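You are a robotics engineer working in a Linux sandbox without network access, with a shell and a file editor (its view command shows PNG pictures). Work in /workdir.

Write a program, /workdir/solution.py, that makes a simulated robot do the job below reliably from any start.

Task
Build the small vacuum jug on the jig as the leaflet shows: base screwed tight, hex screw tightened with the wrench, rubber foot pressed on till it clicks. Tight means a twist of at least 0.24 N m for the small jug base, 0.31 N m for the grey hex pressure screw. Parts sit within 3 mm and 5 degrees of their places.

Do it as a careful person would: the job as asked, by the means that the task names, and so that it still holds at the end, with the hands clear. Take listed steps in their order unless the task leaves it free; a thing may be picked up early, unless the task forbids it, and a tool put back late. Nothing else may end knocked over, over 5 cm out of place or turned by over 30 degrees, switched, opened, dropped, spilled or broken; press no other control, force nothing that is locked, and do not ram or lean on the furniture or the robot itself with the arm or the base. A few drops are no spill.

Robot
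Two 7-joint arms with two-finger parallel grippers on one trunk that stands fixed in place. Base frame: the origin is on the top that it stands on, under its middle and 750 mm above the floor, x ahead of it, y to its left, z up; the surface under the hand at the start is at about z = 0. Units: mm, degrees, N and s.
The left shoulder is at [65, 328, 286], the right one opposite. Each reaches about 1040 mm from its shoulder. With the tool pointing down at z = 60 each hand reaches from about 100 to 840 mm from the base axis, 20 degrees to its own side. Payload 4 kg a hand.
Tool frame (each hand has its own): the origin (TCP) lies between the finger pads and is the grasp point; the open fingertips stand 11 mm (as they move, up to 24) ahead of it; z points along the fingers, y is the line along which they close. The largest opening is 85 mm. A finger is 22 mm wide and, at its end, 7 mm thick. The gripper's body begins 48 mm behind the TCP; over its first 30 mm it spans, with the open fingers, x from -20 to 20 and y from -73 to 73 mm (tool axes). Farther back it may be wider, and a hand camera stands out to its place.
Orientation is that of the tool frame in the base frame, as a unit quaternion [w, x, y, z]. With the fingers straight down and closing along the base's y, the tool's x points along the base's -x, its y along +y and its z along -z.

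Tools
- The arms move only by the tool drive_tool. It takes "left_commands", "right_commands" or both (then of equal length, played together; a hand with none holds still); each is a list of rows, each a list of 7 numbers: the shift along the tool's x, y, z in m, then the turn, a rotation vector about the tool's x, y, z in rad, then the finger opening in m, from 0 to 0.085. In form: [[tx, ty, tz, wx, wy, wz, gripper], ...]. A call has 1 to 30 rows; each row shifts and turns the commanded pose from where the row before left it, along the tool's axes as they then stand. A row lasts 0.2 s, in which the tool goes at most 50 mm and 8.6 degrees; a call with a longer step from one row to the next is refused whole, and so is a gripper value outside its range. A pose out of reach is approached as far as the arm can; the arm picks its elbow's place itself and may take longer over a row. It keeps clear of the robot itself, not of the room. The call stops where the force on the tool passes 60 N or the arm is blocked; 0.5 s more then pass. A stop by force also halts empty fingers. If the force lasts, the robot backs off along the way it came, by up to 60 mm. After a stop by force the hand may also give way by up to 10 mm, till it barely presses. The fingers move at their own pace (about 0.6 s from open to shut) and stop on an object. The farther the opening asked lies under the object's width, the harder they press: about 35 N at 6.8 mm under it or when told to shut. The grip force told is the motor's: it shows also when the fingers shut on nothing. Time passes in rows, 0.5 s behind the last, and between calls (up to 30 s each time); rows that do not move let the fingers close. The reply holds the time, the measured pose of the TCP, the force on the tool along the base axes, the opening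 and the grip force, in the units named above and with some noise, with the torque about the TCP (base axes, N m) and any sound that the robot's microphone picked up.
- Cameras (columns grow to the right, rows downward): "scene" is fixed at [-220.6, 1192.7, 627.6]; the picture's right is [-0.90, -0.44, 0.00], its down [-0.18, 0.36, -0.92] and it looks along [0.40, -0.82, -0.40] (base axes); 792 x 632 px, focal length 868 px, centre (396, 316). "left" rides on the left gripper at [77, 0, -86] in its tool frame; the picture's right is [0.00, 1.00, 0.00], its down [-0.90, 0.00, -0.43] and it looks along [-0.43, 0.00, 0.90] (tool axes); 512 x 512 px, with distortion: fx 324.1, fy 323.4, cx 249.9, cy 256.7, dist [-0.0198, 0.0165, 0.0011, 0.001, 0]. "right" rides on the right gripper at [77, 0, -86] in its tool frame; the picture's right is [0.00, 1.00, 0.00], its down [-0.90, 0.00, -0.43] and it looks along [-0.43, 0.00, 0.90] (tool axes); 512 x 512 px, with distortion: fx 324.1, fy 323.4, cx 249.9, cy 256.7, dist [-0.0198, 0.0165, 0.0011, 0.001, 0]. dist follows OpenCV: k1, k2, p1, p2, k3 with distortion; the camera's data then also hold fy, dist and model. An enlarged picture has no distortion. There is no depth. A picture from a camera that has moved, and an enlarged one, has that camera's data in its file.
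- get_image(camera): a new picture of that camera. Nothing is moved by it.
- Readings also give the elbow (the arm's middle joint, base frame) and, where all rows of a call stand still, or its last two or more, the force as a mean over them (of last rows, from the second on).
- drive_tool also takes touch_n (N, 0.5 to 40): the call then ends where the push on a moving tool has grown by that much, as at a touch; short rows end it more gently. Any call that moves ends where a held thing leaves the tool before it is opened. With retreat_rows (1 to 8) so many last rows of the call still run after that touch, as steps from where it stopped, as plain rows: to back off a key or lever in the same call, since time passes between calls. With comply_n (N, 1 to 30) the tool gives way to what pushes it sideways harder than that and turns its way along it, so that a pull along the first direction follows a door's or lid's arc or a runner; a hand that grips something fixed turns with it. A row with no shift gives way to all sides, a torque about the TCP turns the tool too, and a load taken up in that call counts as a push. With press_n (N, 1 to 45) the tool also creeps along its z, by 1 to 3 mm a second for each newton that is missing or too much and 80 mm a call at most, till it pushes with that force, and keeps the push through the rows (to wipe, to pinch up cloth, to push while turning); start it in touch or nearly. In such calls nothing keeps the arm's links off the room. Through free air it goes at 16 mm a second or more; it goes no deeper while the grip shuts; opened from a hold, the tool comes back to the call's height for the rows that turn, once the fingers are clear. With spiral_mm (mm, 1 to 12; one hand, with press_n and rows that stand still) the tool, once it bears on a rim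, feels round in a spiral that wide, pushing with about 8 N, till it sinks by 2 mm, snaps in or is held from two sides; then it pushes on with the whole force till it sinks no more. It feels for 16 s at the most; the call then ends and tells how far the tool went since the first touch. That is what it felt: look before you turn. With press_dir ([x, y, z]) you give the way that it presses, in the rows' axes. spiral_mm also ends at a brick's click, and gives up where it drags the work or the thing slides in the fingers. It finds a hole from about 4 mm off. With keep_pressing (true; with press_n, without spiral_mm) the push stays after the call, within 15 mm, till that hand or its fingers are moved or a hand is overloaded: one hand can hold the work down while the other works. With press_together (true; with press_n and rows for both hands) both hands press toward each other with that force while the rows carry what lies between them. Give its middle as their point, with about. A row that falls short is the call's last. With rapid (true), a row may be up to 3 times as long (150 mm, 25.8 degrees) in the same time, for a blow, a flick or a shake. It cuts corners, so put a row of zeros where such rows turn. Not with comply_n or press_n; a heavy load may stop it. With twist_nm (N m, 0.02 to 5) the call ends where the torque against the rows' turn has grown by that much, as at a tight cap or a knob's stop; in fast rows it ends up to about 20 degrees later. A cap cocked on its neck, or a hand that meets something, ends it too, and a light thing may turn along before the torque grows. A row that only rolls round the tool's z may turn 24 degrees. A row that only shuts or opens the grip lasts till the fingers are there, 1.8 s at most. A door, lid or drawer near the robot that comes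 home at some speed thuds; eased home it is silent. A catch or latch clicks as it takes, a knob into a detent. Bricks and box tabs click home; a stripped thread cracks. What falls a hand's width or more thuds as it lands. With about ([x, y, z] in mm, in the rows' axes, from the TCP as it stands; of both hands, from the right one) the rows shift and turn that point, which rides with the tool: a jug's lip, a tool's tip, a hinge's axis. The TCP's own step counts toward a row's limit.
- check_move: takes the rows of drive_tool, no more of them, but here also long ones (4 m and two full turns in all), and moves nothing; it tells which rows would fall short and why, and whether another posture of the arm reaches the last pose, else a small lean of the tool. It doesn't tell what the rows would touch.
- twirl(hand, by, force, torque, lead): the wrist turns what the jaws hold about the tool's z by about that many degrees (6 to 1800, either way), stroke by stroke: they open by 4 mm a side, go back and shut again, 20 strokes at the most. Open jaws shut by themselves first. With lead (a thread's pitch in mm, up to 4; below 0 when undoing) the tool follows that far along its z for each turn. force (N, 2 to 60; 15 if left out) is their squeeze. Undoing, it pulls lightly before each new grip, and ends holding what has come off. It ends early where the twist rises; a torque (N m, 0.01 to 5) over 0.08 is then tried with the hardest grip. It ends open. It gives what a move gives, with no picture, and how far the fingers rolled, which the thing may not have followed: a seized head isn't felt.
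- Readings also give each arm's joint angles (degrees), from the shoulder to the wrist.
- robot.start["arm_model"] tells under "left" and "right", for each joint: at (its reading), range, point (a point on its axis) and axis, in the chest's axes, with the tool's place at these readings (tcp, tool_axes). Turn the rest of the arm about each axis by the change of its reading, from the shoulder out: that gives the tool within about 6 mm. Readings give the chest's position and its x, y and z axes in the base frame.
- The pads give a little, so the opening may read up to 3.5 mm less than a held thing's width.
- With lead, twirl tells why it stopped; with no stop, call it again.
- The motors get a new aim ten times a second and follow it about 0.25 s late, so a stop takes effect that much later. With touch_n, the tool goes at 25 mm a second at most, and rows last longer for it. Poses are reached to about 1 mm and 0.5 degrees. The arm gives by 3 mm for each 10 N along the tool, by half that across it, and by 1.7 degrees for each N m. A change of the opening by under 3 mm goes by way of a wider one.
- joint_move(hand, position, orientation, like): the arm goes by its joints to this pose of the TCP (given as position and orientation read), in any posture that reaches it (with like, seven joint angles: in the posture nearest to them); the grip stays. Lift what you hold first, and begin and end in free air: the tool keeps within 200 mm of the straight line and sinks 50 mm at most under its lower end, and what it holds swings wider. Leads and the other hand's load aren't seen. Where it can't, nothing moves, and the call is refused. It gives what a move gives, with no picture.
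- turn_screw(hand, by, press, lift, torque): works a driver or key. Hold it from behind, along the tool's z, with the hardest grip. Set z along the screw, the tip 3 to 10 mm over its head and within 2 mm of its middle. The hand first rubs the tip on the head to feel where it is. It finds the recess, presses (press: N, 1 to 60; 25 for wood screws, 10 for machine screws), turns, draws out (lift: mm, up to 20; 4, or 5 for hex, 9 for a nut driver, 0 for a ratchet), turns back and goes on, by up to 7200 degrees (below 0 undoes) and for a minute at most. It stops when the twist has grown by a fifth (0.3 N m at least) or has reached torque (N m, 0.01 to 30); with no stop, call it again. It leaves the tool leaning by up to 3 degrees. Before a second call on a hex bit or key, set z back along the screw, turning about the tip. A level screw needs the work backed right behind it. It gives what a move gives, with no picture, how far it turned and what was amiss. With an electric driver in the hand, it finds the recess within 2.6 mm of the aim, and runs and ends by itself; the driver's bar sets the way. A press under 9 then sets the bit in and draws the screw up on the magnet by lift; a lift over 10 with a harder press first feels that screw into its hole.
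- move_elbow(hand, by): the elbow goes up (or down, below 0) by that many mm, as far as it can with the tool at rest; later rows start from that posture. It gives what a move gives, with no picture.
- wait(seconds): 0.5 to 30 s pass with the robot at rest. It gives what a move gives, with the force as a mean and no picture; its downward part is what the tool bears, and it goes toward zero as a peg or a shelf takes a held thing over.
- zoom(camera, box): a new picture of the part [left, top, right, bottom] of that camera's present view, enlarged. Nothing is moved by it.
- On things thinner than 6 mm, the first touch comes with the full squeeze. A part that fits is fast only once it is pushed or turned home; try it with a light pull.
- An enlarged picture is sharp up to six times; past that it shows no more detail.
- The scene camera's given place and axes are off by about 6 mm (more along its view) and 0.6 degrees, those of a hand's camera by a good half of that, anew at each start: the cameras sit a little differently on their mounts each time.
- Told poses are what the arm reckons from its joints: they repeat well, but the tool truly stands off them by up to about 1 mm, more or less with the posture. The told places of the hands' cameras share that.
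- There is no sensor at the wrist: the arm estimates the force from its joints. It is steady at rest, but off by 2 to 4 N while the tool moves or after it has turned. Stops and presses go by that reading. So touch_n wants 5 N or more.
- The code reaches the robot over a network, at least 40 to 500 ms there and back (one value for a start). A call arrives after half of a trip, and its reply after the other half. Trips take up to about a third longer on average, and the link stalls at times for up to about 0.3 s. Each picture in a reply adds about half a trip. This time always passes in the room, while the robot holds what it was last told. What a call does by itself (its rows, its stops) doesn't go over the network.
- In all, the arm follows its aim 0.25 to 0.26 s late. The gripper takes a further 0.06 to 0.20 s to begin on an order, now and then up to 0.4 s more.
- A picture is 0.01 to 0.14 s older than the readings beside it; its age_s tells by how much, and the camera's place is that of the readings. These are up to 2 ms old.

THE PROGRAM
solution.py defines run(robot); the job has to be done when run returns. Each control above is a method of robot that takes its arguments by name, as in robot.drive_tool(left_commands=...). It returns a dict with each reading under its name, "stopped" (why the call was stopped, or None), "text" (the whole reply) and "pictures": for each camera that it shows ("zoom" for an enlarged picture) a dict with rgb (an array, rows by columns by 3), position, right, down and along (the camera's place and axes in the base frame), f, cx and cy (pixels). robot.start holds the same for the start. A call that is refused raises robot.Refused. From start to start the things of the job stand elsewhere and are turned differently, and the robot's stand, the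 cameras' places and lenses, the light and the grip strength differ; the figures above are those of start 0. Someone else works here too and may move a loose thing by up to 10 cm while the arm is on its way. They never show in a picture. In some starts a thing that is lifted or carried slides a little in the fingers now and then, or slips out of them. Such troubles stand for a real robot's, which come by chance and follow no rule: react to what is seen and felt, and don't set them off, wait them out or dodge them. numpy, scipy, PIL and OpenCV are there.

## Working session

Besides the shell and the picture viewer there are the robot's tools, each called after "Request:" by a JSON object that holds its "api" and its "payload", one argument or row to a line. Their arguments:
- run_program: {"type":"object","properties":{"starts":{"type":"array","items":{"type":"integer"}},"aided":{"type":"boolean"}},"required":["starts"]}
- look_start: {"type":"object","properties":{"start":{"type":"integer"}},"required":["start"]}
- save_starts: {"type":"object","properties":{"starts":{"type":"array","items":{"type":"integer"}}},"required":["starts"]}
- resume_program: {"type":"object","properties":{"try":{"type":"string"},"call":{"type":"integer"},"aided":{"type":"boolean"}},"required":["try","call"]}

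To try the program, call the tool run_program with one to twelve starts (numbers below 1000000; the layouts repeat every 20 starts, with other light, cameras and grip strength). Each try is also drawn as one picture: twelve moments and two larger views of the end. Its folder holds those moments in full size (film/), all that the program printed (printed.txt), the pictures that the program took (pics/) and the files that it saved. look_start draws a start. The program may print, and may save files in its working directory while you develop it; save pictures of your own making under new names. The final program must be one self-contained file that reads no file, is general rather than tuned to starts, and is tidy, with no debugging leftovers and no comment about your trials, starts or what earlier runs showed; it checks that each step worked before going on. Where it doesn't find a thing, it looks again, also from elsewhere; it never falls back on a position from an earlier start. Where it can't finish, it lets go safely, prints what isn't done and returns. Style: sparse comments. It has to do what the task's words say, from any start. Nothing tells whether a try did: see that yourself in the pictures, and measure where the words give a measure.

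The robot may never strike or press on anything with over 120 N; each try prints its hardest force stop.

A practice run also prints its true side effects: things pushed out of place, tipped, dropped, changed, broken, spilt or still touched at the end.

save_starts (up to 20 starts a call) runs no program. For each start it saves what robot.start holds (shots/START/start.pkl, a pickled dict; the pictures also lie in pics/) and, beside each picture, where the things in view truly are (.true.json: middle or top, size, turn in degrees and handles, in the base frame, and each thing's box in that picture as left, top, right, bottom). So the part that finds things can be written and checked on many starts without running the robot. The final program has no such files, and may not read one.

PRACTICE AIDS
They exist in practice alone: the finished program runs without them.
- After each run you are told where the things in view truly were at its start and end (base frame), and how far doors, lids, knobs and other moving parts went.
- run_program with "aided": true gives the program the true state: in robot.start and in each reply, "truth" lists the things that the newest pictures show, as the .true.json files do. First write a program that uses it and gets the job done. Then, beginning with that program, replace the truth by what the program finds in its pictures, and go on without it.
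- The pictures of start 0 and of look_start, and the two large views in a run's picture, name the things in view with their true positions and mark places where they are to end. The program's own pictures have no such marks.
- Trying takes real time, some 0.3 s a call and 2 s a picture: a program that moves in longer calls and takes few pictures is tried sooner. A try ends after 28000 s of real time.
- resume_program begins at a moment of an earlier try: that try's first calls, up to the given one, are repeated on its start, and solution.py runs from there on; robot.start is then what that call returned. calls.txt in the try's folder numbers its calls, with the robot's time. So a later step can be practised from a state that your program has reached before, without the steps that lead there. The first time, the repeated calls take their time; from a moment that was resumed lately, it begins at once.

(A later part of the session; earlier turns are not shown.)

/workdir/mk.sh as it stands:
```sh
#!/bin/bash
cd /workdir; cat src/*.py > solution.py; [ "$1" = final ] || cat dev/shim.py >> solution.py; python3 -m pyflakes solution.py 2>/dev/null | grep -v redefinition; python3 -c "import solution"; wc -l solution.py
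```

Request:
{"api": "run_program", "payload": {
  "starts": [288,304],
  "aided": true
}}

```text
start 288: the program ran to its end; ended at 617 s after 310 calls; force stops 0; side effects: none; picture: runs/052_start288/film.png
truly, at the start (base frame, mm): small jug shell middle [495.0, 329.0, 53.0], turned -63.0 degrees; small seal ring middle [385.0, 286.0, 37.0], turned -90.0 degrees; small glass liner middle [122.0, 234.0, 66.0], turned 30.0 degrees; red rubber cushion middle [293.0, 106.0, 7.0], turned -144.0 degrees; small jug base middle [432.0, -67.0, 38.0], turned 121.0 degrees; grey hex pressure screw middle [291.0, -339.0, 11.0], turned -25.0 degrees; grey rubber foot middle [299.0, -487.0, 11.0], turned 104.0 degrees; bench socket wrench middle [446.0, -321.0, 36.0], turned -96.0 degrees; leaflet middle [594.0, 1.0, 133.0], turned -90.0 degrees
truly, at the end (base frame, mm): small jug shell middle [325.0, -47.0, 63.0], turned -90.0 degrees; small seal ring middle [326.0, -59.0, 26.0], turned -132.0 degrees; red rubber cushion middle [326.0, -60.0, 160.0], turned -166.0 degrees; small jug base middle [325.0, -59.0, 144.0], turned 139.0 degrees; grey hex pressure screw middle [325.0, -59.0, 181.0], turned 166.0 degrees; grey rubber foot middle [299.0, -487.0, 11.0], turned 104.0 degrees; bench socket wrench middle [446.0, -321.0, 36.0], turned -96.0 degrees
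The jug is built.
elbow 501 cpu 30 ['h2'] b9 b5 b38 b77 s4

start 304: the program ran to its end; ended at 629 s after 320 calls; force stops 0; side effects: none; picture: runs/052_start304/film.png
truly, at the start (base frame, mm): small jug shell middle [69.0, 197.0, 53.0], turned 111.0 degrees; small seal ring middle [335.0, 336.0, 37.0], turned -90.0 degrees; small glass liner middle [366.0, -169.0, 66.0], turned -135.0 degrees; red rubber cushion middle [338.0, 151.0, 7.0], turned -83.0 degrees; small jug base middle [128.0, 2.0, 38.0], turned 41.0 degrees; grey hex pressure screw middle [163.0, -271.0, 11.0], turned -172.0 degrees; grey rubber foot middle [332.0, -464.0, 11.0], turned -140.0 degrees; leaflet middle [569.0, -10.0, 133.0], turned -90.0 degrees; bench socket wrench middle [241.0, -232.0, 36.0], turned -83.0 degrees
truly, at the end (base frame, mm): small jug shell middle [276.0, 2.0, 63.0], turned -90.0 degrees; small glass liner middle [276.0, -10.0, 95.0], turned -115.0 degrees; small jug base middle [276.0, -10.0, 144.0], turned 62.0 degrees; grey hex pressure screw middle [276.0, -10.0, 180.0], turned -58.0 degrees; grey rubber foot middle [332.0, -464.0, 11.0], turned -140.0 degrees; bench socket wrench middle [241.0, -232.0, 36.0], turned -83.0 degrees; box of rubber feet middle [595.0, -470.0, 35.0], turned -94.0 degrees
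The jug is built.
elbow 500 cpu 35 ['h-0'] b7 b6 b38 b62 s4
```

```bash
cd /workdir; for r in 288 304; do grep -A14 FAKE runs/052_start$r/log.txt | sed -E "s/ +/ /g; s/ Mz [-0-9.]+ op [0-9.]+//" | cut -c1-130 | grep -v "^--" | awk 'NR%15==2||NR%15==8||/lowered|top|EXC/'; done
```

```text
[154 334s] ! ['r8: touch'] [325.8, -58.2, 187.3] F [2.8, 1.0, -1.2] Tbas[325, -60, 150] y141 t0 z112
[172 356s] ! ['r6: touch'] [326.1, -58.8, 187.5] F [1.0, -0.6, 0.0] Tbas[325, -60, 150] y141 t0 z112
[175 360s] lowered base True [ 0.1 -0.4 13.3] Tbas[325, -61, 150] y141 t0 z112
[183 374s] top base 111.6 Tbas[325, -60, 150] y141 t0 z112
[264 544s] ! ['r13: touch'] [327.3, -58.3, 208.3] F [-1.0, -0.7, -0.2] Tscr[324, -60, 182] y20 t0 z171
[282 566s] ! ['r6: touch'] [326.0, -57.0, 208.6] F [0.1, -0.5, 0.3] Tscr[323, -59, 182] y20 t1 z171
[285 569s] lowered screw True [1.5 1.0 7.1] Tscr[325, -59, 182] y20 t0 z171
[292 581s] top screw 170.1 Tscr[326, -60, 182] y20 t0 z171
[163 354s] ! ['r7: touch'] [275.6, -9.9, 187.7] F [1.2, -0.1, 0.8] Tbas[275, -11, 150] y61 t0 z112
[181 375s] ! ['r6: touch'] [274.7, -8.9, 187.9] F [0.8, -0.4, 0.8] Tbas[274, -10, 150] y61 t0 z112
[184 379s] lowered base True [-0.7 0.6 13.5] Tbas[274, -10, 150] y60 t0 z112
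[192 390s] top base 112.1 Tbas[274, -10, 150] y60 t0 z112
[275 560s] ! ['r13: touch'] [277.3, -11.6, 208.3] F [-0.5, -0.8, -0.3] Tscr[274, -11, 182] y161 t0 z171
[293 581s] ! ['r6: touch'] [276.5, -10.8, 208.5] F [0.7, 0.1, 1.1] Tscr[273, -9, 182] y161 t0 z171
[296 585s] lowered screw True [ 0.9 -0.4 6.6] Tscr[275, -10, 182] y161 t0 z171
[303 596s] top screw 171.2 Tscr[275, -10, 182] y161 t0 z171
```

```bash
cd /workdir && grep -h " set .* t0 \['T\(foo\|cus\)" runs/0[34]*/log.txt | sed -E "s/.*'(T...).* t([0-9]+) z.*/\1 \2/" | sort | uniq -c; ./mk.sh final && timeout 200 python3 dev/mock.py runs/046_start261 0.1 5 | tail -2; cp solution.py dev/sol_053_final.py; cp -r src src_v8; grep -c "_G\b" solution.py; awk 'length>125' solution.py
```

```text
      4 Tcus 0
1399 solution.py
The jug is built.
290 calls 12 s
0
```

Request:
{"api": "run_program", "payload": {
  "starts": [412,413,414,415,416,417,418,419,420,421,422,424]
}}

```text
start 412: the program ran to its end; ended at 3696 s after 1303 calls; force stops 0; side effects: none; picture: runs/053_start412/film.png
truly, at the start (base frame, mm): small jug shell middle [120.0, 129.0, 53.0], turned -157.0 degrees; small seal ring middle [385.0, 286.0, 37.0], turned -90.0 degrees; small glass liner middle [259.0, 386.0, 66.0], turned -67.0 degrees; red rubber cushion middle [375.0, 71.0, 7.0], turned -90.0 degrees; small jug base middle [208.0, -164.0, 38.0], turned 158.0 degrees; grey hex pressure screw middle [431.0, -87.0, 11.0], turned -21.0 degrees; grey rubber foot middle [185.0, -360.0, 11.0], turned 117.0 degrees; bench socket wrench middle [401.0, -297.0, 36.0], turned -69.0 degrees; leaflet middle [595.0, -34.0, 133.0], turned -90.0 degrees; box of rubber feet middle [645.0, -520.0, 35.0], turned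 -94.0 degrees
truly, at the end (base frame, mm): small jug shell middle [325.0, -49.0, 63.0], turned -91.0 degrees; small seal ring middle [326.0, -59.0, 26.0], turned -141.0 degrees; small glass liner middle [263.0, 378.0, 66.0], turned -59.0 degrees; red rubber cushion middle [375.0, 71.0, 7.0], turned -90.0 degrees; small jug base middle [208.0, -164.0, 38.0], turned 158.0 degrees; grey hex pressure screw middle [431.0, -87.0, 11.0], turned -21.0 degrees; grey rubber foot middle [185.0, -360.0, 11.0], turned 117.0 degrees; bench socket wrench middle [401.0, -297.0, 36.0], turned -69.0 degrees
Trying again: a part slipped out of the fingers.
Trying again: the liner could not be picked up.
Trying again: the liner could not be picked up.
Trying again: the liner could not be picked up.
Trying again: the liner could not be picked up.
Stopped: the liner could not be picked up. Not done: liner in the shell, cushion on the liner, base on the shell, base screwed tight, screw in the base, screw started, wrench on the screw, screw tightened, wrench off the screw, screw checked, foot on the base, foot pressed home, wrench put back.

start 413: the program ran to its end; ended at 1021 s after 540 calls; force stops 0; side effects: none; picture: runs/053_start413/film.png
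truly, at the start (base frame, mm): small jug shell middle [284.0, 225.0, 53.0], turned -130.0 degrees; small seal ring middle [385.0, 386.0, 37.0], turned -90.0 degrees; small glass liner middle [490.0, 288.0, 66.0], turned 18.0 degrees; red rubber cushion middle [186.0, 83.0, 7.0], turned -58.0 degrees; small jug base middle [177.0, -37.0, 38.0], turned 84.0 degrees; grey hex pressure screw middle [364.0, -261.0, 11.0], turned 87.0 degrees; grey rubber foot middle [161.0, -336.0, 11.0], turned 120.0 degrees; bench socket wrench middle [412.0, -114.0, 36.0], turned -111.0 degrees; leaflet middle [597.0, -12.0, 133.0], turned -86.0 degrees
truly, at the end (base frame, mm): small jug shell middle [324.0, 52.0, 63.0], turned -92.0 degrees; small seal ring middle [325.0, 40.0, 26.0], turned -151.0 degrees; small glass liner middle [325.0, 40.0, 95.0], turned -29.0 degrees; red rubber cushion middle [325.0, 39.0, 159.0], turned -87.0 degrees; small jug base middle [324.0, 40.0, 144.0], turned 101.0 degrees; grey rubber foot middle [324.0, 40.0, 185.0], turned 81.0 degrees
The jug is built.

start 414: the program ran to its end; ended at 915 s after 464 calls; force stops 0; side effects: none; picture: runs/053_start414/film.png
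truly, at the start (base frame, mm): small jug shell middle [387.0, 94.0, 53.0], turned 65.0 degrees; small seal ring middle [335.0, 436.0, 37.0], turned -90.0 degrees; small glass liner middle [186.0, 308.0, 66.0], turned -149.0 degrees; red rubber cushion middle [174.0, 221.0, 7.0], turned 153.0 degrees; small jug base middle [223.0, -162.0, 38.0], turned -162.0 degrees; grey rubber foot middle [287.0, -323.0, 11.0], turned 99.0 degrees; leaflet middle [555.0, 110.0, 133.0], turned -91.0 degrees; bench socket wrench middle [341.0, -89.0, 36.0], turned -107.0 degrees; box of rubber feet middle [595.0, -370.0, 35.0], turned -94.0 degrees
truly, at the end (base frame, mm): small jug shell middle [274.0, 102.0, 63.0], turned -92.0 degrees; small seal ring middle [274.0, 90.0, 26.0], turned -152.0 degrees; small jug base middle [274.0, 90.0, 144.0], turned -143.0 degrees; grey rubber foot middle [274.0, 90.0, 185.0], turned 99.0 degrees
The jug is built.

start 415: the program ran to its end; ended at 1180 s after 580 calls; force stops 0; side effects: none; picture: runs/053_start415/film.png
truly, at the start (base frame, mm): small jug shell middle [414.0, 43.0, 53.0], turned -129.0 degrees; small seal ring middle [385.0, 286.0, 37.0], turned -90.0 degrees; small glass liner middle [136.0, 218.0, 66.0], turned 100.0 degrees; red rubber cushion middle [507.0, 209.0, 7.0], turned -171.0 degrees; small jug base middle [193.0, -364.0, 38.0], turned -25.0 degrees; grey hex pressure screw middle [289.0, -178.0, 11.0], turned -13.0 degrees; grey rubber foot middle [225.0, -267.0, 11.0], turned -9.0 degrees; leaflet middle [619.0, -60.0, 133.0], turned -90.0 degrees; box of rubber feet middle [645.0, -520.0, 35.0], turned -94.0 degrees; bench socket wrench middle [470.0, -186.0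, 36.0], turned -85.0 degrees
truly, at the end (base frame, mm): small jug shell middle [324.0, -49.0, 63.0], turned -90.0 degrees; small seal ring middle [325.0, -61.0, 26.0], turned -158.0 degrees; small glass liner middle [325.0, -60.0, 95.0], turned 101.0 degrees; red rubber cushion middle [367.0, -16.0, 17.0], turned 95.0 degrees; small jug base middle [193.0, -364.0, 38.0], turned -25.0 degrees; grey hex pressure screw middle [289.0, -178.0, 11.0], turned -13.0 degrees; grey rubber foot middle [225.0, -267.0, 11.0], turned -9.0 degrees
Trying again: a part slipped out of the fingers.
Trying again: the cushion is nowhere to be seen.
Trying again: the cushion is nowhere to be seen.
Trying again: the cushion is nowhere to be seen.
Trying again: the cushion is nowhere to be seen.
Stopped: the cushion is nowhere to be seen. Not done: cushion on the liner, base on the shell, base screwed tight, screw in the base, screw started, wrench on the screw, screw tightened, wrench off the screw, screw checked, foot on the base, foot pressed home, wrench put back.

start 416: the program ran to its end; ended at 1232 s after 530 calls; force stops 0; side effects: none; picture: runs/053_start416/film.png
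truly, at the start (base frame, mm): small jug shell middle [266.0, 101.0, 53.0], turned -39.0 degrees; small seal ring middle [385.0, 286.0, 37.0], turned -90.0 degrees; small glass liner middle [236.0, 269.0, 66.0], turned -144.0 degrees; red rubber cushion middle [431.0, 88.0, 7.0], turned -49.0 degrees; small jug base middle [158.0, -235.0, 38.0], turned -96.0 degrees; grey hex pressure screw middle [450.0, -46.0, 11.0], turned 115.0 degrees; grey rubber foot middle [414.0, -219.0, 11.0], turned 69.0 degrees; bench socket wrench middle [299.0, -311.0, 36.0], turned -75.0 degrees; leaflet middle [595.0, -55.0, 133.0], turned -92.0 degrees
truly, at the end (base frame, mm): small jug shell middle [325.0, -48.0, 63.0], turned -92.0 degrees; small seal ring middle [324.0, -60.0, 26.0], turned -132.0 degrees; small glass liner middle [324.0, -60.0, 95.0], turned -167.0 degrees; red rubber cushion middle [325.0, -60.0, 159.0], turned -77.0 degrees; small jug base middle [324.0, -60.0, 144.0], turned -78.0 degrees; grey hex pressure screw middle [324.0, -60.0, 178.0], turned 78.0 degrees; grey rubber foot middle [324.0, -60.0, 185.0], turned 109.0 degrees; bench socket wrench middle [298.0, -310.0, 36.0], turned 105.0 degrees
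Trying again: a part slipped out of the fingers.
The jug is built.

start 417: the program ran to its end; ended at 6056 s after 2717 calls; force stops 0; side effects: none; picture: runs/053_start417/film.png
truly, at the start (base frame, mm): small jug shell middle [81.0, 208.0, 53.0], turned -115.0 degrees; small seal ring middle [335.0, 536.0, 37.0], turned -90.0 degrees; small glass liner middle [297.0, 352.0, 66.0], turned -177.0 degrees; red rubber cushion middle [199.0, 418.0, 7.0], turned 48.0 degrees; small jug base middle [84.0, -163.0, 38.0], turned 14.0 degrees; grey hex pressure screw middle [98.0, 41.0, 11.0], turned 88.0 degrees; grey rubber foot middle [336.0, -216.0, 11.0], turned -43.0 degrees; leaflet middle [558.0, 238.0, 133.0], turned -90.0 degrees; bench socket wrench middle [406.0, 6.0, 36.0], turned -92.0 degrees; box of rubber feet middle [595.0, -270.0, 35.0], turned -94.0 degrees
truly, at the end (base frame, mm): small jug shell middle [276.0, 202.0, 63.0], turned -90.0 degrees; small seal ring middle [274.0, 190.0, 26.0], turned -143.0 degrees; small glass liner middle [294.0, 369.0, 66.0], turned -177.0 degrees; red rubber cushion middle [199.0, 418.0, 7.0], turned 48.0 degrees; small jug base middle [84.0, -163.0, 38.0], turned 14.0 degrees; grey hex pressure screw middle [98.0, 41.0, 11.0], turned 88.0 degrees; grey rubber foot middle [336.0, -216.0, 11.0], turned -43.0 degrees
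Trying again: a part slipped out of the fingers.
Trying again: a part slipped out of the fingers.
Trying again: the left hand did not get where it was sent.
Trying again: the liner could not be picked up.
Trying again: the left hand did not get where it was sent.
Trying again: the liner could not be picked up.
Stopped: the left hand did not get where it was sent. Not done: liner in the shell, cushion on the liner, base on the shell, base screwed tight, screw in the base, screw started, wrench on the screw, screw tightened, wrench off the screw, screw checked, foot on the base, foot pressed home, wrench put back.

start 418: the program ran to its end; ended at 1010 s after 473 calls; force stops 0; side effects: none; picture: runs/053_start418/film.png
truly, at the start (base frame, mm): small jug shell middle [321.0, 221.0, 53.0], turned -140.0 degrees; small seal ring middle [285.0, 486.0, 37.0], turned -90.0 degrees; small glass liner middle [187.0, 286.0, 66.0], turned -157.0 degrees; red rubber cushion middle [74.0, 158.0, 7.0], turned 126.0 degrees; small jug base middle [118.0, 4.0, 38.0], turned 171.0 degrees; grey hex pressure screw middle [19.0, -84.0, 11.0], turned -160.0 degrees; grey rubber foot middle [321.0, -328.0, 11.0], turned -28.0 degrees; leaflet middle [519.0, 140.0, 133.0], turned -90.0 degrees; bench socket wrench middle [354.0, -123.0, 36.0], turned -72.0 degrees
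truly, at the end (base frame, mm): small jug shell middle [224.0, 152.0, 63.0], turned -92.0 degrees; small seal ring middle [225.0, 140.0, 26.0], turned -175.0 degrees; small jug base middle [224.0, 140.0, 144.0], turned 147.0 degrees; grey rubber foot middle [224.0, 140.0, 185.0], turned 51.0 degrees; box of cushions middle [555.0, 610.0, 30.0], turned -85.0 degrees; box of rubber feet middle [545.0, -320.0, 35.0], turned -94.0 degrees
The jug is built.

start 419: the program ran to its end; ended at 884 s after 456 calls; force stops 0; side effects: none; picture: runs/053_start419/film.png
truly, at the start (base frame, mm): small jug shell middle [339.0, 152.0, 53.0], turned 105.0 degrees; small seal ring middle [335.0, 336.0, 37.0], turned -90.0 degrees; small glass liner middle [67.0, 201.0, 66.0], turned -100.0 degrees; red rubber cushion middle [249.0, 408.0, 7.0], turned -111.0 degrees; small jug base middle [122.0, 76.0, 38.0], turned 174.0 degrees; grey hex pressure screw middle [368.0, -34.0, 11.0], turned 175.0 degrees; leaflet middle [559.0, -48.0, 133.0], turned -93.0 degrees; bench socket wrench middle [384.0, -253.0, 36.0], turned -98.0 degrees
truly, at the end (base frame, mm): small jug shell middle [274.0, 1.0, 63.0], turned -92.0 degrees; small seal ring middle [274.0, -10.0, 26.0], turned -177.0 degrees; red rubber cushion middle [275.0, -10.0, 159.0], turned -132.0 degrees; small jug base middle [274.0, -10.0, 144.0], turned 154.0 degrees; grey hex pressure screw middle [274.0, -10.0, 178.0], turned 154.0 degrees; grey rubber foot middle [274.0, -11.0, 185.0], turned 135.0 degrees; bench socket wrench middle [384.0, -253.0, 36.0], turned -98.0 degrees; box of rubber feet middle [595.0, -470.0, 35.0], turned -94.0 degrees
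The jug is built.

start 420: the program ran to its end; ended at 1028 s after 532 calls; force stops 0; side effects: none; picture: runs/053_start420/film.png
truly, at the start (base frame, mm): small jug shell middle [295.0, 240.0, 53.0], turned 17.0 degrees; small seal ring middle [385.0, 486.0, 37.0], turned -90.0 degrees; small glass liner middle [378.0, 275.0, 29.0], turned -174.0 degrees; red rubber cushion middle [485.0, 370.0, 7.0], turned 145.0 degrees; small jug base middle [294.0, -4.0, 38.0], turned -98.0 degrees; grey hex pressure screw middle [272.0, -88.0, 11.0], turned 160.0 degrees; grey rubber foot middle [398.0, -298.0, 11.0], turned -42.0 degrees; bench socket wrench middle [448.0, -107.0, 36.0], turned -91.0 degrees; leaflet middle [593.0, 79.0, 133.0], turned -89.0 degrees
truly, at the end (base frame, mm): small jug shell middle [324.0, 152.0, 63.0], turned -92.0 degrees; small seal ring middle [324.0, 140.0, 26.0], turned -139.0 degrees; small glass liner middle [324.0, 140.0, 95.0], turned 139.0 degrees; red rubber cushion middle [325.0, 140.0, 159.0], turned 97.0 degrees; small jug base middle [324.0, 140.0, 144.0], turned -81.0 degrees; grey hex pressure screw middle [324.0, 140.0, 178.0], turned 114.0 degrees; grey rubber foot middle [324.0, 140.0, 185.0], turned 18.0 degrees
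The jug is built.

start 421: the program ran to its end; ended at 930 s after 457 calls; force stops 0; side effects: none; picture: runs/053_start421/film.png
truly, at the start (base frame, mm): small jug shell middle [379.0, 81.0, 53.0], turned 41.0 degrees; small seal ring middle [385.0, 286.0, 37.0], turned -90.0 degrees; small glass liner middle [498.0, 293.0, 66.0], turned 16.0 degrees; red rubber cushion middle [292.0, 266.0, 7.0], turned 124.0 degrees; small jug base middle [181.0, -60.0, 38.0], turned 53.0 degrees; grey hex pressure screw middle [299.0, -450.0, 11.0], turned 169.0 degrees; grey rubber foot middle [169.0, -334.0, 11.0], turned 17.0 degrees; leaflet middle [609.0, -134.0, 133.0], turned -87.0 degrees; bench socket wrench middle [401.0, -274.0, 36.0], turned -119.0 degrees
truly, at the end (base frame, mm): small jug shell middle [324.0, -48.0, 63.0], turned -92.0 degrees; small seal ring middle [325.0, -61.0, 26.0], turned -145.0 degrees; small glass liner middle [324.0, -60.0, 95.0], turned -46.0 degrees; red rubber cushion middle [324.0, -60.0, 159.0], turned 102.0 degrees; small jug base middle [324.0, -60.0, 144.0], turned 32.0 degrees; grey rubber foot middle [324.0, -60.0, 185.0], turned -22.0 degrees; bench socket wrench middle [403.0, -272.0, 36.0], turned -119.0 degrees
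Trying again: a part slipped out of the fingers.
The jug is built.

start 422: the program ran to its end; ended at 1444 s after 698 calls; force stops 0; side effects: sj wrench was dropped, not set down; picture: runs/053_start422/film.png
truly, at the start (base frame, mm): small jug shell middle [235.0, 136.0, 53.0], turned 23.0 degrees; small seal ring middle [385.0, 386.0, 37.0], turned -90.0 degrees; small glass liner middle [273.0, 329.0, 66.0], turned 13.0 degrees; red rubber cushion middle [487.0, 422.0, 7.0], turned -5.0 degrees; small jug base middle [307.0, -104.0, 38.0], turned -171.0 degrees; grey hex pressure screw middle [393.0, -67.0, 11.0], turned 4.0 degrees; grey rubber foot middle [142.0, -252.0, 11.0], turned -100.0 degrees; bench socket wrench middle [407.0, -263.0, 36.0], turned -70.0 degrees; leaflet middle [563.0, 111.0, 133.0], turned -96.0 degrees
truly, at the end (base frame, mm): small jug shell middle [324.0, 51.0, 63.0], turned -92.0 degrees; small seal ring middle [324.0, 40.0, 26.0], turned -173.0 degrees; small glass liner middle [324.0, 40.0, 95.0], turned -11.0 degrees; red rubber cushion middle [325.0, 40.0, 159.0], turned -70.0 degrees; small jug base middle [324.0, 40.0, 144.0], turned -173.0 degrees; grey hex pressure screw middle [324.0, 40.0, 178.0], turned -84.0 degrees; grey rubber foot middle [324.0, 39.0, 185.0], turned -120.0 degrees; bench socket wrench middle [407.0, -262.0, 36.0], turned 110.0 degrees
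Trying again: a part slipped out of the fingers.
Trying again: a part slipped out of the fingers.
Trying again: a part slipped out of the fingers.
The jug is built.

start 424: the program ran to its end; ended at 1184 s after 570 calls; force stops 0; side effects: none; picture: runs/053_start424/film.png
truly, at the start (base frame, mm): small jug shell middle [69.0, 197.0, 53.0], turned 111.0 degrees; small seal ring middle [335.0, 336.0, 37.0], turned -90.0 degrees; small glass liner middle [366.0, -168.0, 66.0], turned -135.0 degrees; small jug base middle [128.0, 2.0, 38.0], turned 41.0 degrees; grey hex pressure screw middle [163.0, -271.0, 11.0], turned -172.0 degrees; grey rubber foot middle [332.0, -464.0, 11.0], turned -140.0 degrees; leaflet middle [569.0, -10.0, 133.0], turned -90.0 degrees; bench socket wrench middle [241.0, -231.0, 36.0], turned -83.0 degrees
truly, at the end (base frame, mm): small jug shell middle [275.0, 2.0, 63.0], turned -92.0 degrees; small glass liner middle [275.0, -10.0, 95.0], turned -118.0 degrees; small jug base middle [274.0, -10.0, 144.0], turned 57.0 degrees; grey rubber foot middle [274.0, -10.0, 185.0], turned -59.0 degrees; bench socket wrench middle [241.0, -234.0, 36.0], turned -83.0 degrees; box of rubber feet middle [595.0, -470.0, 35.0], turned -94.0 degrees
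The jug is built.
```

```bash
cd /workdir; cmp solution.py dev/sol_053_final.py && echo same; ls runs | tail -15; cat runs/053_start412/printed.txt | tail -40; echo ------; cat runs/053_start417/printed.txt | tail -40; ls runs/053_start412/pics | wc -l; ls runs/053_start417/pics | wc -l; wc -l src/*.py
```

```text
same
051_start404
052_start288
052_start304
053_start412
053_start413
053_start414
053_start415
053_start416
053_start417
053_start418
053_start419
053_start420
053_start421
053_start422
053_start424
Trying again: a part slipped out of the fingers.
Trying again: the liner could not be picked up.
Trying again: the liner could not be picked up.
Trying again: the liner could not be picked up.
Trying again: the liner could not be picked up.
Stopped: the liner could not be picked up. Not done: liner in the shell, cushion on the liner, base on the shell, base screwed tight, screw in the base, screw started, wrench on the screw, screw tightened, wrench off the screw, screw checked, foot on the base, foot pressed home, wrench put back.
------
Trying again: a part slipped out of the fingers.
Trying again: a part slipped out of the fingers.
Trying again: the left hand did not get where it was sent.
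Trying again: the liner could not be picked up.
Trying again: the left hand did not get where it was sent.
Trying again: the liner could not be picked up.
Stopped: the left hand did not get where it was sent. Not done: liner in the shell, cushion on the liner, base on the shell, base screwed tight, screw in the base, screw started, wrench on the screw, screw tightened, wrench off the screw, screw checked, foot on the base, foot pressed home, wrench put back.
914
2130
  106 src/a_geo.py
  107 src/b_shapes.py
  291 src/c_vision.py
  245 src/d_arm.py
  650 src/e_job.py
 1399 total
```

```bash
cd /workdir; sed -n 1,420p src/e_job.py
```

```text
# The job

@dataclass
class Part:
    width: float  # between the pads
    hold: float  # height of the fingertips over its bottom
    height: float
    radius: float
    entry: float  # height of its bottom where it meets the jug
    seat: float  # height of its bottom once it is set down
    slack: float  # if it stops more than this over its seat, it has caught on something
    mate: str = None  # the part that it is centred on
    feel: tuple = None  # opening and height at which the fingertips can rest on it
    pitch: float = 0.0
    thread: float = 0.0  # how far it sinks when screwed home
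    tight: float = 0.0  # N m


@dataclass
class Waist:
    """A grip on a fallen part."""
    station: float  # place on its axis
    depth: float  # of the fingertips past the axis
    width: float
    tilts: tuple = (0, 180)  # of the part
    slants: tuple = (-1, 1)  # cosines between the fingers and the axis
    penalty: float = 0.0


PARTS = {
    "shell": Part(71.5, 79, 106, 64, 124, 10, 5),
    "ring": Part(42.9, -1, 6, 22, 127, 120.5, 2),
    "liner": Part(56.5, 90, 132, 29, 124, 29, 5, feel=(22, 125)),
    "cushion": Part(42.9, 2, 15, 22, 161, 152, 3, feel=(8, 15.5)),
    "base": Part(51.5, 55, 75, 36, 167, 112, 2.2, "shell", (42, 75.5), pitch=3, thread=6, tight=0.24),
    "screw": Part(27.3, 12.5, 22, 16, 181, 171, 2.2, "base", (6, 22.5), pitch=2, thread=4.4),
    "wrench": Part(36.2, 32, 72, 35, 192, 175.5, 5, "screw", tight=0.31),
    "foot": Part(58, 2, 22, 29, 189, 174, 3, "base", (20, 22.2)),
}
WAISTS = {
    "shell": [Waist(98, 11, 71.5), Waist(40, 9, 64, slants=(-0.3, 1), penalty=25)],
    "ring": [Waist(3, 5, 42.9)],
    "liner": [Waist(100, 9, 56.5)],
    "cushion": [Waist(5, 11, 42.9)],
    "base": [Waist(69, 9, 51.5, (0, 120)), Waist(11, 11, 71.4, (120, 180))],
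    "screw": [Waist(16.5, 4, 30.8)],
    "wrench": [Waist(44, 5, 36.2, (0, 120), (-0.56, 0.56)), Waist(16, 10, 42.4, (120, 180))],
    "foot": [Waist(11, 11, 58)],
}
DECEPTIVE = ("shell", "cushion", "foot")  # once righted, these may face the other way than they seemed to
SWINGS = [(0, 0)] + [(2, angle) for angle in range(-51, 52, 6)]
WORST_COST = 130
PECKS = lattice(*[np.linspace(-3, 3, 25)] * 2)


@dataclass
class Move:
    cost: float = WORST_COST
    arm: Arm = None
    grip: np.ndarray = None  # the part's pose in the tool
    width: float = None
    target: np.ndarray = None


def grasp(name, pose, yaw, lean=0.0):
    """The tool's pose for holding an upright part."""
    part = PARTS[name]
    slant = np.sin(np.radians(lean))
    hold = max(part.hold, 1.5 - pose[2, 3]) + 11 * abs(slant) * (1 - abs(slant))
    return shift(*placed(pose, [0, 0, hold])) @ pointing(yaw, lean) @ shift(-11 * slant, 0, -fingertip(part.width))


def waist_grasp(name, pose, waist, yaw, lean):
    """The tool's pose for holding a fallen part, with the fingertips short of the end that they point to."""
    across, _, along = pose[:3, 2] @ pointing(yaw, lean)[:3, :3]
    margin = 2.5 + waist.depth * abs(along) + 11 * abs(across)
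    station = min(waist.station, PARTS[name].height - margin) if along > 0 else max(waist.station, margin)
    return shift(*placed(pose, [0, 0, station])) @ pointing(yaw, lean) @ shift(z=waist.depth - fingertip(waist.width))


def grasps(name, pose):
    """The ways to hold a part, each as the tool's pose, the width between the pads and a penalty."""
    if upright(pose):
        turns = {"shell": [a + b for a in (-90, 90) for b in range(-40, 41, 10)], "screw": range(0, 360, 60),
                 "wrench": (0, 180)}.get(name, range(0, 360, 15))
        for angle, lean in product(turns, (0, 10, 20, -10, -20) if name == "wrench" else (0, 10, 20, 28, 35, -15)):
            yield grasp(name, pose, yaw_of(pose) + angle, lean), PARTS[name].width, 0
        return
    yaw, step = (heading(pose[:, 2]), 180) if sideways(pose) else (yaw_of(pose) + 90, SHAPES[name].period or 30)
    for waist, angle, lean in product(WAISTS[name], range(0, 360, step), (-60, -52, -45, -38, -30, -16, 0, 16, 25, 35)):
        tool = waist_grasp(name, pose, waist, yaw + angle, lean)
        if within(tilt_of(pose), waist.tilts) and within(tool[:, 2] @ pose[:, 2], waist.slants):
            yield tool, waist.width, waist.penalty


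def body(name, pose):
    return placed(pose, np.vstack(SHAPES[name].solids + SHAPES[name].rims))


def tip_height(tool, name):
    return placed(tool, lattice((-11, 11), [0], [fingertip(PARTS[name].width)]))[:, 2].min()


def raised(tool, name, pose, gap):
    """The tool lifted till its fingertips are a gap over the part."""
    return shift(z=body(name, pose)[:, 2].max() + gap - tip_height(tool, name)) @ tool


class Job:
    def __init__(self, robot):
        self.setbacks = (Trouble, robot.Refused)
        self.arms = [Arm(robot, side) for side in SHOULDERS]
        self.things = {}
        self.sources = defaultdict(list)  # poses on the bench that each part was taken from
        self.doubts = defaultdict(list)  # poses at which each part could not be taken
        self.last_seen = {}
        self.blocked = []
        self.clutter = np.zeros((0, 3))
        self.skyline = 135
        self.held = self.grip = None

    def use(self, arm):
        if arm is not self.arm or abs(arm.joints[2]) > 50:
            self.arm.park()
        self.arm = arm
        return arm

    # Finding things

    def survey(self):
        self.things.clear()
        for arm in self.arms:
            arm.unfold()
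        sweeps = [self.use(arm).sweep() for arm in self.arms]
        views = sum(sweeps, [])
        self.map_bench(views)
        if not self.spot("jig", views):
            self.search("jig")
        for arm, sweep in zip(self.arms[::-1], sweeps[::-1]):
            self.measure_jig(self.use(arm), sweep)
        for name in ("cushion", "base", "shell", "foot", "screw", "ring", "wrench", "liner"):
            if not self.spot(name, views, fallen=False):
                self.spot(name, views)
        self.map_bench(views)

    def map_bench(self, views):
        self.clutter, fence = surroundings(views)
        for name in set(self.things) - {"ring"}:
            self.clutter = self.clutter[depth_within(body(name, self.things[name]), self.clutter) < -12]
        for arm in self.arms:
            arm.clutter, arm.fence = self.clutter, fence

    def measure_jig(self, arm, sweep):
        post, views = origin(self.things["jig"]), list(sweep)
        for roll, height, back in ((-110, 300, 30), (-35, 215, 45), (35, 300, 10), (110, 215, 45)):
            arm.travel(shift(*post[:2], height) @ pointing(arm.facing(post) + roll) @ shift(-back), self.skyline, 80)
            views.append(arm.look(post + [0, 0, 30], 105))
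        arm.mount, arm.jig = calibrate(views, self.things["jig"])
        arm.cast = colour_cast(views[-4:], arm.jig)
        for view in sweep:
            view.recolour(arm.cast)
        self.things["jig"] = arm.jig

    def sightings(self, name, views, near, radius, strictness, fallen=True):
        """The poses that a thing may have, best first, within the radius and where nothing else is known to stand."""
        close = radius < 50
        free = (norm((BENCH - near)[:, :2], axis=1) < radius).reshape(len(BENCH_X), -1).astype(np.uint8)
        taken = [placed(pose, solid) for other, pose in self.things.items() for solid in SHAPES[other].solids]
        taken += [point + lattice((-7, 7), (-7, 7), [0]) for point in self.clutter if abs(point[2]) > 80 and name in PARTS]
        for points in [] if close else taken:
            cells = (points[:, 1::-1] - [BENCH_Y[0], BENCH_X[0]]) / 4
            cv2.fillConvexPoly(free, cv2.convexHull(cells.round().astype(np.int32)), 0)
        found = [(score * 0.8 ** sum(alike(pose, doubted) for doubted in self.doubts[name]), pose)
                 for stance in stances(name) if fallen or upright(stance[0])
                 for score, pose in candidates(views, name, BENCH[free.ravel() > 0], stance, close)
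                 if score > strictness * SHAPES[name].least]
        return [pose for _, pose in sorted(found, key=lambda pair: -pair[0])]

    def spot(self, name, views, near=(0, 0, 0), radius=np.inf, strictness=1.0, fallen=True):
        for pose in self.sightings(name, views, near, radius, strictness, fallen)[:1]:
            self.things[name] = pose
        return name in self.things

    def forget(self, name):
        self.last_seen[name] = self.things.pop(name)

    def look_around(self, point, radius):
        return self.use(min(self.arms, key=lambda arm: norm(point - arm.shoulder))).look_around(point, radius)

    def outlooks(self, name):
        """Views of where a thing was last, then of the whole bench from ever more places."""
        if name in self.last_seen:
            last = origin(self.last_seen[name]) * [1, 1, 0]
            yield self.look_around(last, 500), last, 340
        views = []
        for bearings, distance, height in ((range(-75, 70, 35), 330, 380), (range(-120, 130, 40), 180, 430)):
            for arm in self.arms:
                views += self.use(arm).sweep(bearings, distance=distance, height=height)
            yield views, (0, 0, 0), np.inf

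    def search(self, name):
        """Looks for a thing, and examines what may be it more closely."""
        solids, examined = SHAPES[name].solids, []
        radius = np.ptp(np.vstack(solids), axis=0).max() / 2 + 35
        for count, outlook in enumerate(self.outlooks(name), 1):
            for glimpse in self.sightings(name, *outlook, strictness=0.3):
                middle = placed(glimpse, solids[0]).mean(0)
                if len(examined) < 3 * count and all(norm((middle - other)[:2]) > 25 for other in examined):
                    examined.append(middle)
                    if self.spot(name, self.look_around(middle, radius), middle, 35, strictness=0.9):
                        return
            if count == 1 and self.sources[name] and self.seen_askew(name):
                return
        raise Trouble(f"the {name} is nowhere to be seen")

    def seen_askew(self, name):
        part = PARTS[name]
        seat = shift(*origin(self.things["jig"])[:2], part.seat) @ turn(z=yaw_of(self.last_seen[name]))
        pose, score = fit_askew(self.look_around(placed(seat, [0, 0, part.height]), part.radius + 35), name, seat)
        if score > 0.15:
            self.things[name] = pose
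        return name in self.things

    def still_there(self, name):
        """A part found by a search needs a lower score; if it lies, a poor view does not replace the search's fit."""
        if name not in self.last_seen:
            return self.sight(name)
        if not sideways(self.things[name]):
            return self.sight(name, least=0.12)
        return self.measure(name, 2 if name == "wrench" else 6) > 0.08

    def measure(self, name, reach=6, doubt=0, least=0.17):
        """Fits a thing from close by and returns the score; a fit that scores enough is kept."""
        part, pose = PARTS[name], self.things[name]
        view = self.arm.look(placed(pose, [0, 0, 0.65 * part.height]), max(part.radius, 0.5 * part.height) + 15)
        pose, score = refit([view], name, pose, reach, doubt)
        if score > least:
            self.things[name] = pose
        return score

    def sight(self, name, reach=6, doubt=0, least=0.17):
        return self.measure(name, reach, doubt, least) > least

    def obstacles(self, name):
        others = [body(other, pose) for other, pose in self.things.items() if other != name]
        points = np.vstack([ROBOT, self.clutter, self.arm.fence, *others])
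        points = points[np.argsort(-points[:, 2])]
        return points[np.unique((points[:, :2] / 4).round(), axis=0, return_index=True)[1]]

    # Picking up and carrying

    def cost(self, arm, name, pose, tool, obstacles):
        """How awkward and how tight it is to hold a part at a pose. What a raised part rests on is no obstacle."""
        part = PARTS[name]
        aloft = shift(z=self.skyline + part.hold + 45 - tool[2, 3]) @ tool
        strain = (arm.strain(tool) + arm.strain(aloft)) / 2
        if strain == np.inf:
            return strain
        apart = norm(obstacles[:, :2] - origin(pose)[:2], axis=1)
        near = obstacles[(apart < 470) & (apart > (60 if upright(pose) and pose[2, 3] > 5 else 0))]
        return strain + (max(14 - clearance(tool, min(part.width + 14, WIDE_OPEN), near), 0) / 3) ** 2

    def plan(self, name, pose, targets, obstacles, limit=WORST_COST):
        """The easiest move that takes a part from a pose to one of an arm's targets."""
        picks = []
        for arm, (tool, width, penalty) in product(self.arms, grasps(name, pose)):
            failures = sum(arm is other and norm(step_between(tool, tried)) < 25 for other, tried in self.blocked)
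            picks.append((self.cost(arm, name, pose, tool, obstacles) + penalty + 20 * failures, arm, tool, width))
        best = Move(limit)
        for cost, arm, tool, width in sorted(picks, key=lambda pick: pick[0]):
            hand = inv(pose) @ tool
            for target in targets[arm] if cost < best.cost else []:
                total = cost + self.cost(arm, name, target, target @ hand, obstacles) + norm(origin(target - pose)) / 200
                if total < best.cost:
                    best = Move(total, arm, inv(hand), width, target)
        return best

    def free_places(self, obstacles, rest):
        """A few roomy places on the bench within easy reach of each arm, each as a stance turned every way."""
        places = lattice(range(160, 570, 20), range(-560, 620, 20))
        room = np.array([norm(obstacles[:, :2] - place, axis=1).min() for place in places])
        for arm, distance in product(self.arms, (320, 420, 540)):
            merit = np.minimum(room, 140) - abs(norm(places - arm.shoulder[:2], axis=1) - distance) / 5
            yield [shift(*places[merit.argmax()]) @ turn(z=yaw) @ rest for yaw in range(0, 360, 30)]

    def route(self, name, targets):
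        """The next move, and whether it is the last: a part may first go to a free place to be righted or regripped."""
        pose, obstacles = self.things[name], self.obstacles(name)
        best = direct = self.plan(name, pose, targets, obstacles) if upright(pose) else Move()
        spins = [0] if upright(pose) or sideways(pose) else range(0, 360, SHAPES[name].period or 30)
        handy = []
        for rest, _, period in stances(name)[:1 if upright(pose) else None]:
            if best.cost < 30:
                break
            for spots in self.free_places(obstacles, rest):
                for group in [[spot] for spot in spots] if period else [spots]:
                    tried = any(norm(step_between(group[0], former)) < 20 for former in [pose, *self.sources[name]])
                    if not tried and self.plan(name, group[0], targets, obstacles, 23).arm:
                        handy += [spot @ turn(z=spin) for spot in group for spin in (spins if sideways(rest) else [0])]
            targets = dict.fromkeys(self.arms, list(handy))
            move = self.plan(name, pose, targets, obstacles, best.cost - 15)
            best = move if move.arm else best
        return best, best is direct

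    def pick(self, name, targets):
        """Takes a part from wherever it has got to; returns the target chosen for it."""
        for _ in range(10):
            if name not in self.things:
                self.search(name)
            pose = self.things[name]
            move, last = self.route(name, targets)
            if move.arm is None:
                self.forget(name)
                raise Trouble(f"the {name} is out of reach")
            tool = pose @ inv(move.grip)
            self.use(move.arm).jaws = WIDE_OPEN
            try:
                self.arm.travel(raised(tool, name, pose, 45), self.skyline, 55)
                if not self.still_there(name):
                    self.doubt(name)
                elif norm(step_between(pose, self.things[name])) < 6:
                    self.take(name, move.grip, move.width)
            except Blocked:
                self.blocked.append((self.arm, tool))
                self.doubt(name)
            if self.held and last:
                return move.target
            if self.held:
                self.set_down(move.target)
                if not upright(move.target) or name in DECEPTIVE:
                    self.forget(name)
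        raise Trouble(f"the {name} could not be picked up")

    def doubt(self, name):
        self.doubts[name].append(self.things[name])
        self.lose_track(name)

    def lose_track(self, name):
        if not (self.over_jig(self.things[name]) and self.seen_in_place(name)):
            self.forget(name)

    def take(self, name, grip, width):
        arm, pose = self.arm, self.things[name]
        tool = pose @ inv(grip)
        arm.jaws = min(width + 14, WIDE_OPEN)
        arm.reach(tool, [raised(tool, name, pose, 8)], pace=5, touch_n=7)
        arm.close_on(width)
        self.held, self.grip = name, inv(arm.tool) @ pose
        self.grip[1, 3] = 0
        if not self.over_jig(pose):
            self.sources[name].append(pose)
        arm.rise(arm.tool[2, 3] + 25, pace=7)

    def check_grip(self, slips):
        arm, name, part = self.arm, self.held, PARTS[self.held]
        pose = arm.tool @ self.grip
        view = arm.look(placed(pose, [0, 0, 0.65 * part.height]), max(part.radius + 20, 0.45 * part.height))
        pose, score = fit_held(view, name, pose, arm.tool, slips)
        if score < (0.12 if name in self.last_seen else 0.17):
            raise Trouble(f"the {name} has shifted in the fingers")
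        self.grip = inv(arm.tool) @ pose

    def carry(self, pose):
        """Brings the held part to a pose, over everything that stands on the bench."""
        goal = pose @ inv(self.grip)
        hang = max(tool[2, 3] - body(self.held, tool @ self.grip)[:, 2].min() for tool in (self.arm.tool, goal))
        self.arm.travel(goal, self.skyline, 25 + max(hang, 30), 60 if self.held == "wrench" else BERTH)

    def release(self):
        arm, name = self.arm, self.held
        self.things[name], self.held = arm.tool @ self.grip, None
        arm.let_go()
        if name == "wrench" and tilt_of(arm.tool) < 130:
            # Its bar may rest on the slanting fingers.
            arm.drive([shift(z=-5) @ arm.tool], pace=5)
        arm.drive([arm.tool @ shift(z=-50)], pace=15)
        arm.rise(raised(arm.tool, name, self.things[name], 20)[2, 3], pace=15)

    def set_down(self, pose):
        arm, name = self.arm, self.held
        self.carry(shift(z=45 if upright(self.sources[name][-1]) else 80) @ pose)
        if upright(pose) and not upright(self.sources[name][-1]) and PARTS[name].height >= 75:
            self.check_grip(SWINGS)
            swung = tilt_of(arm.tool @ self.grip) > 6
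            if swung and self.cost(arm, name, pose, pose @ inv(self.grip), self.obstacles(name)) > 50:
                raise Trouble(f"the {name} has swung too far in the fingers")
            arm.reach(shift(z=35) @ pose @ inv(self.grip), spin=4)
        for pace in (2.5, 1):
            arm.drive([shift(z=-12) @ pose @ inv(self.grip)], pace=pace, touch_n=5)
        self.release()
        self.things[name] = pose

    # Work on the jig

    def over_jig(self, pose):
        return norm((origin(pose) - origin(self.things["jig"]))[:2]) < 20

    def seats(self, name, arm):
        """The poses in which an arm may set a part on the jig."""
        period = {"shell": 360, "wrench": 60}.get(name, 20)
        yaw = yaw_of(self.things["screw"] if name == "wrench" else arm.jig)
        return [shift(*origin(arm.jig)[:2], PARTS[name].seat) @ turn(z=yaw + k) for k in range(0, 360, period)]

    def aim(self, target):
        """Holds the part beside the jug, looks at both and returns the target centred on the mating part."""
        name, part = self.held, PARTS[self.held]
        aside = [0, 0, 0] if part.mate is None else [35, 50, 0] if name == "wrench" else [part.radius + 25, 0, 0]
        aside = placed(turn(z=yaw_of(target @ inv(self.grip))), aside)
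        self.carry(shift(*aside[:2], part.entry - part.seat + 30) @ target)
        self.check_grip([(depth, 0) for depth in (0, -4, -8, -12, *np.arange(3, part.height - part.hold, 4))])
        if part.mate is None or not self.sight(part.mate, 3):
            return target
        spin = wrap(yaw_of(self.things["screw"]) - yaw_of(target), 60) if name == "wrench" else 0
        return nudged(target, [*(origin(self.things[part.mate]) - origin(target))[:2], 0, 0, 0, spin])

    def lower(self, target):
        """Feels the held part down onto its seat, trying the likeliest spot nearby wherever it catches."""
        arm, part = self.arm, PARTS[self.held]
        seated = target @ inv(self.grip)
```

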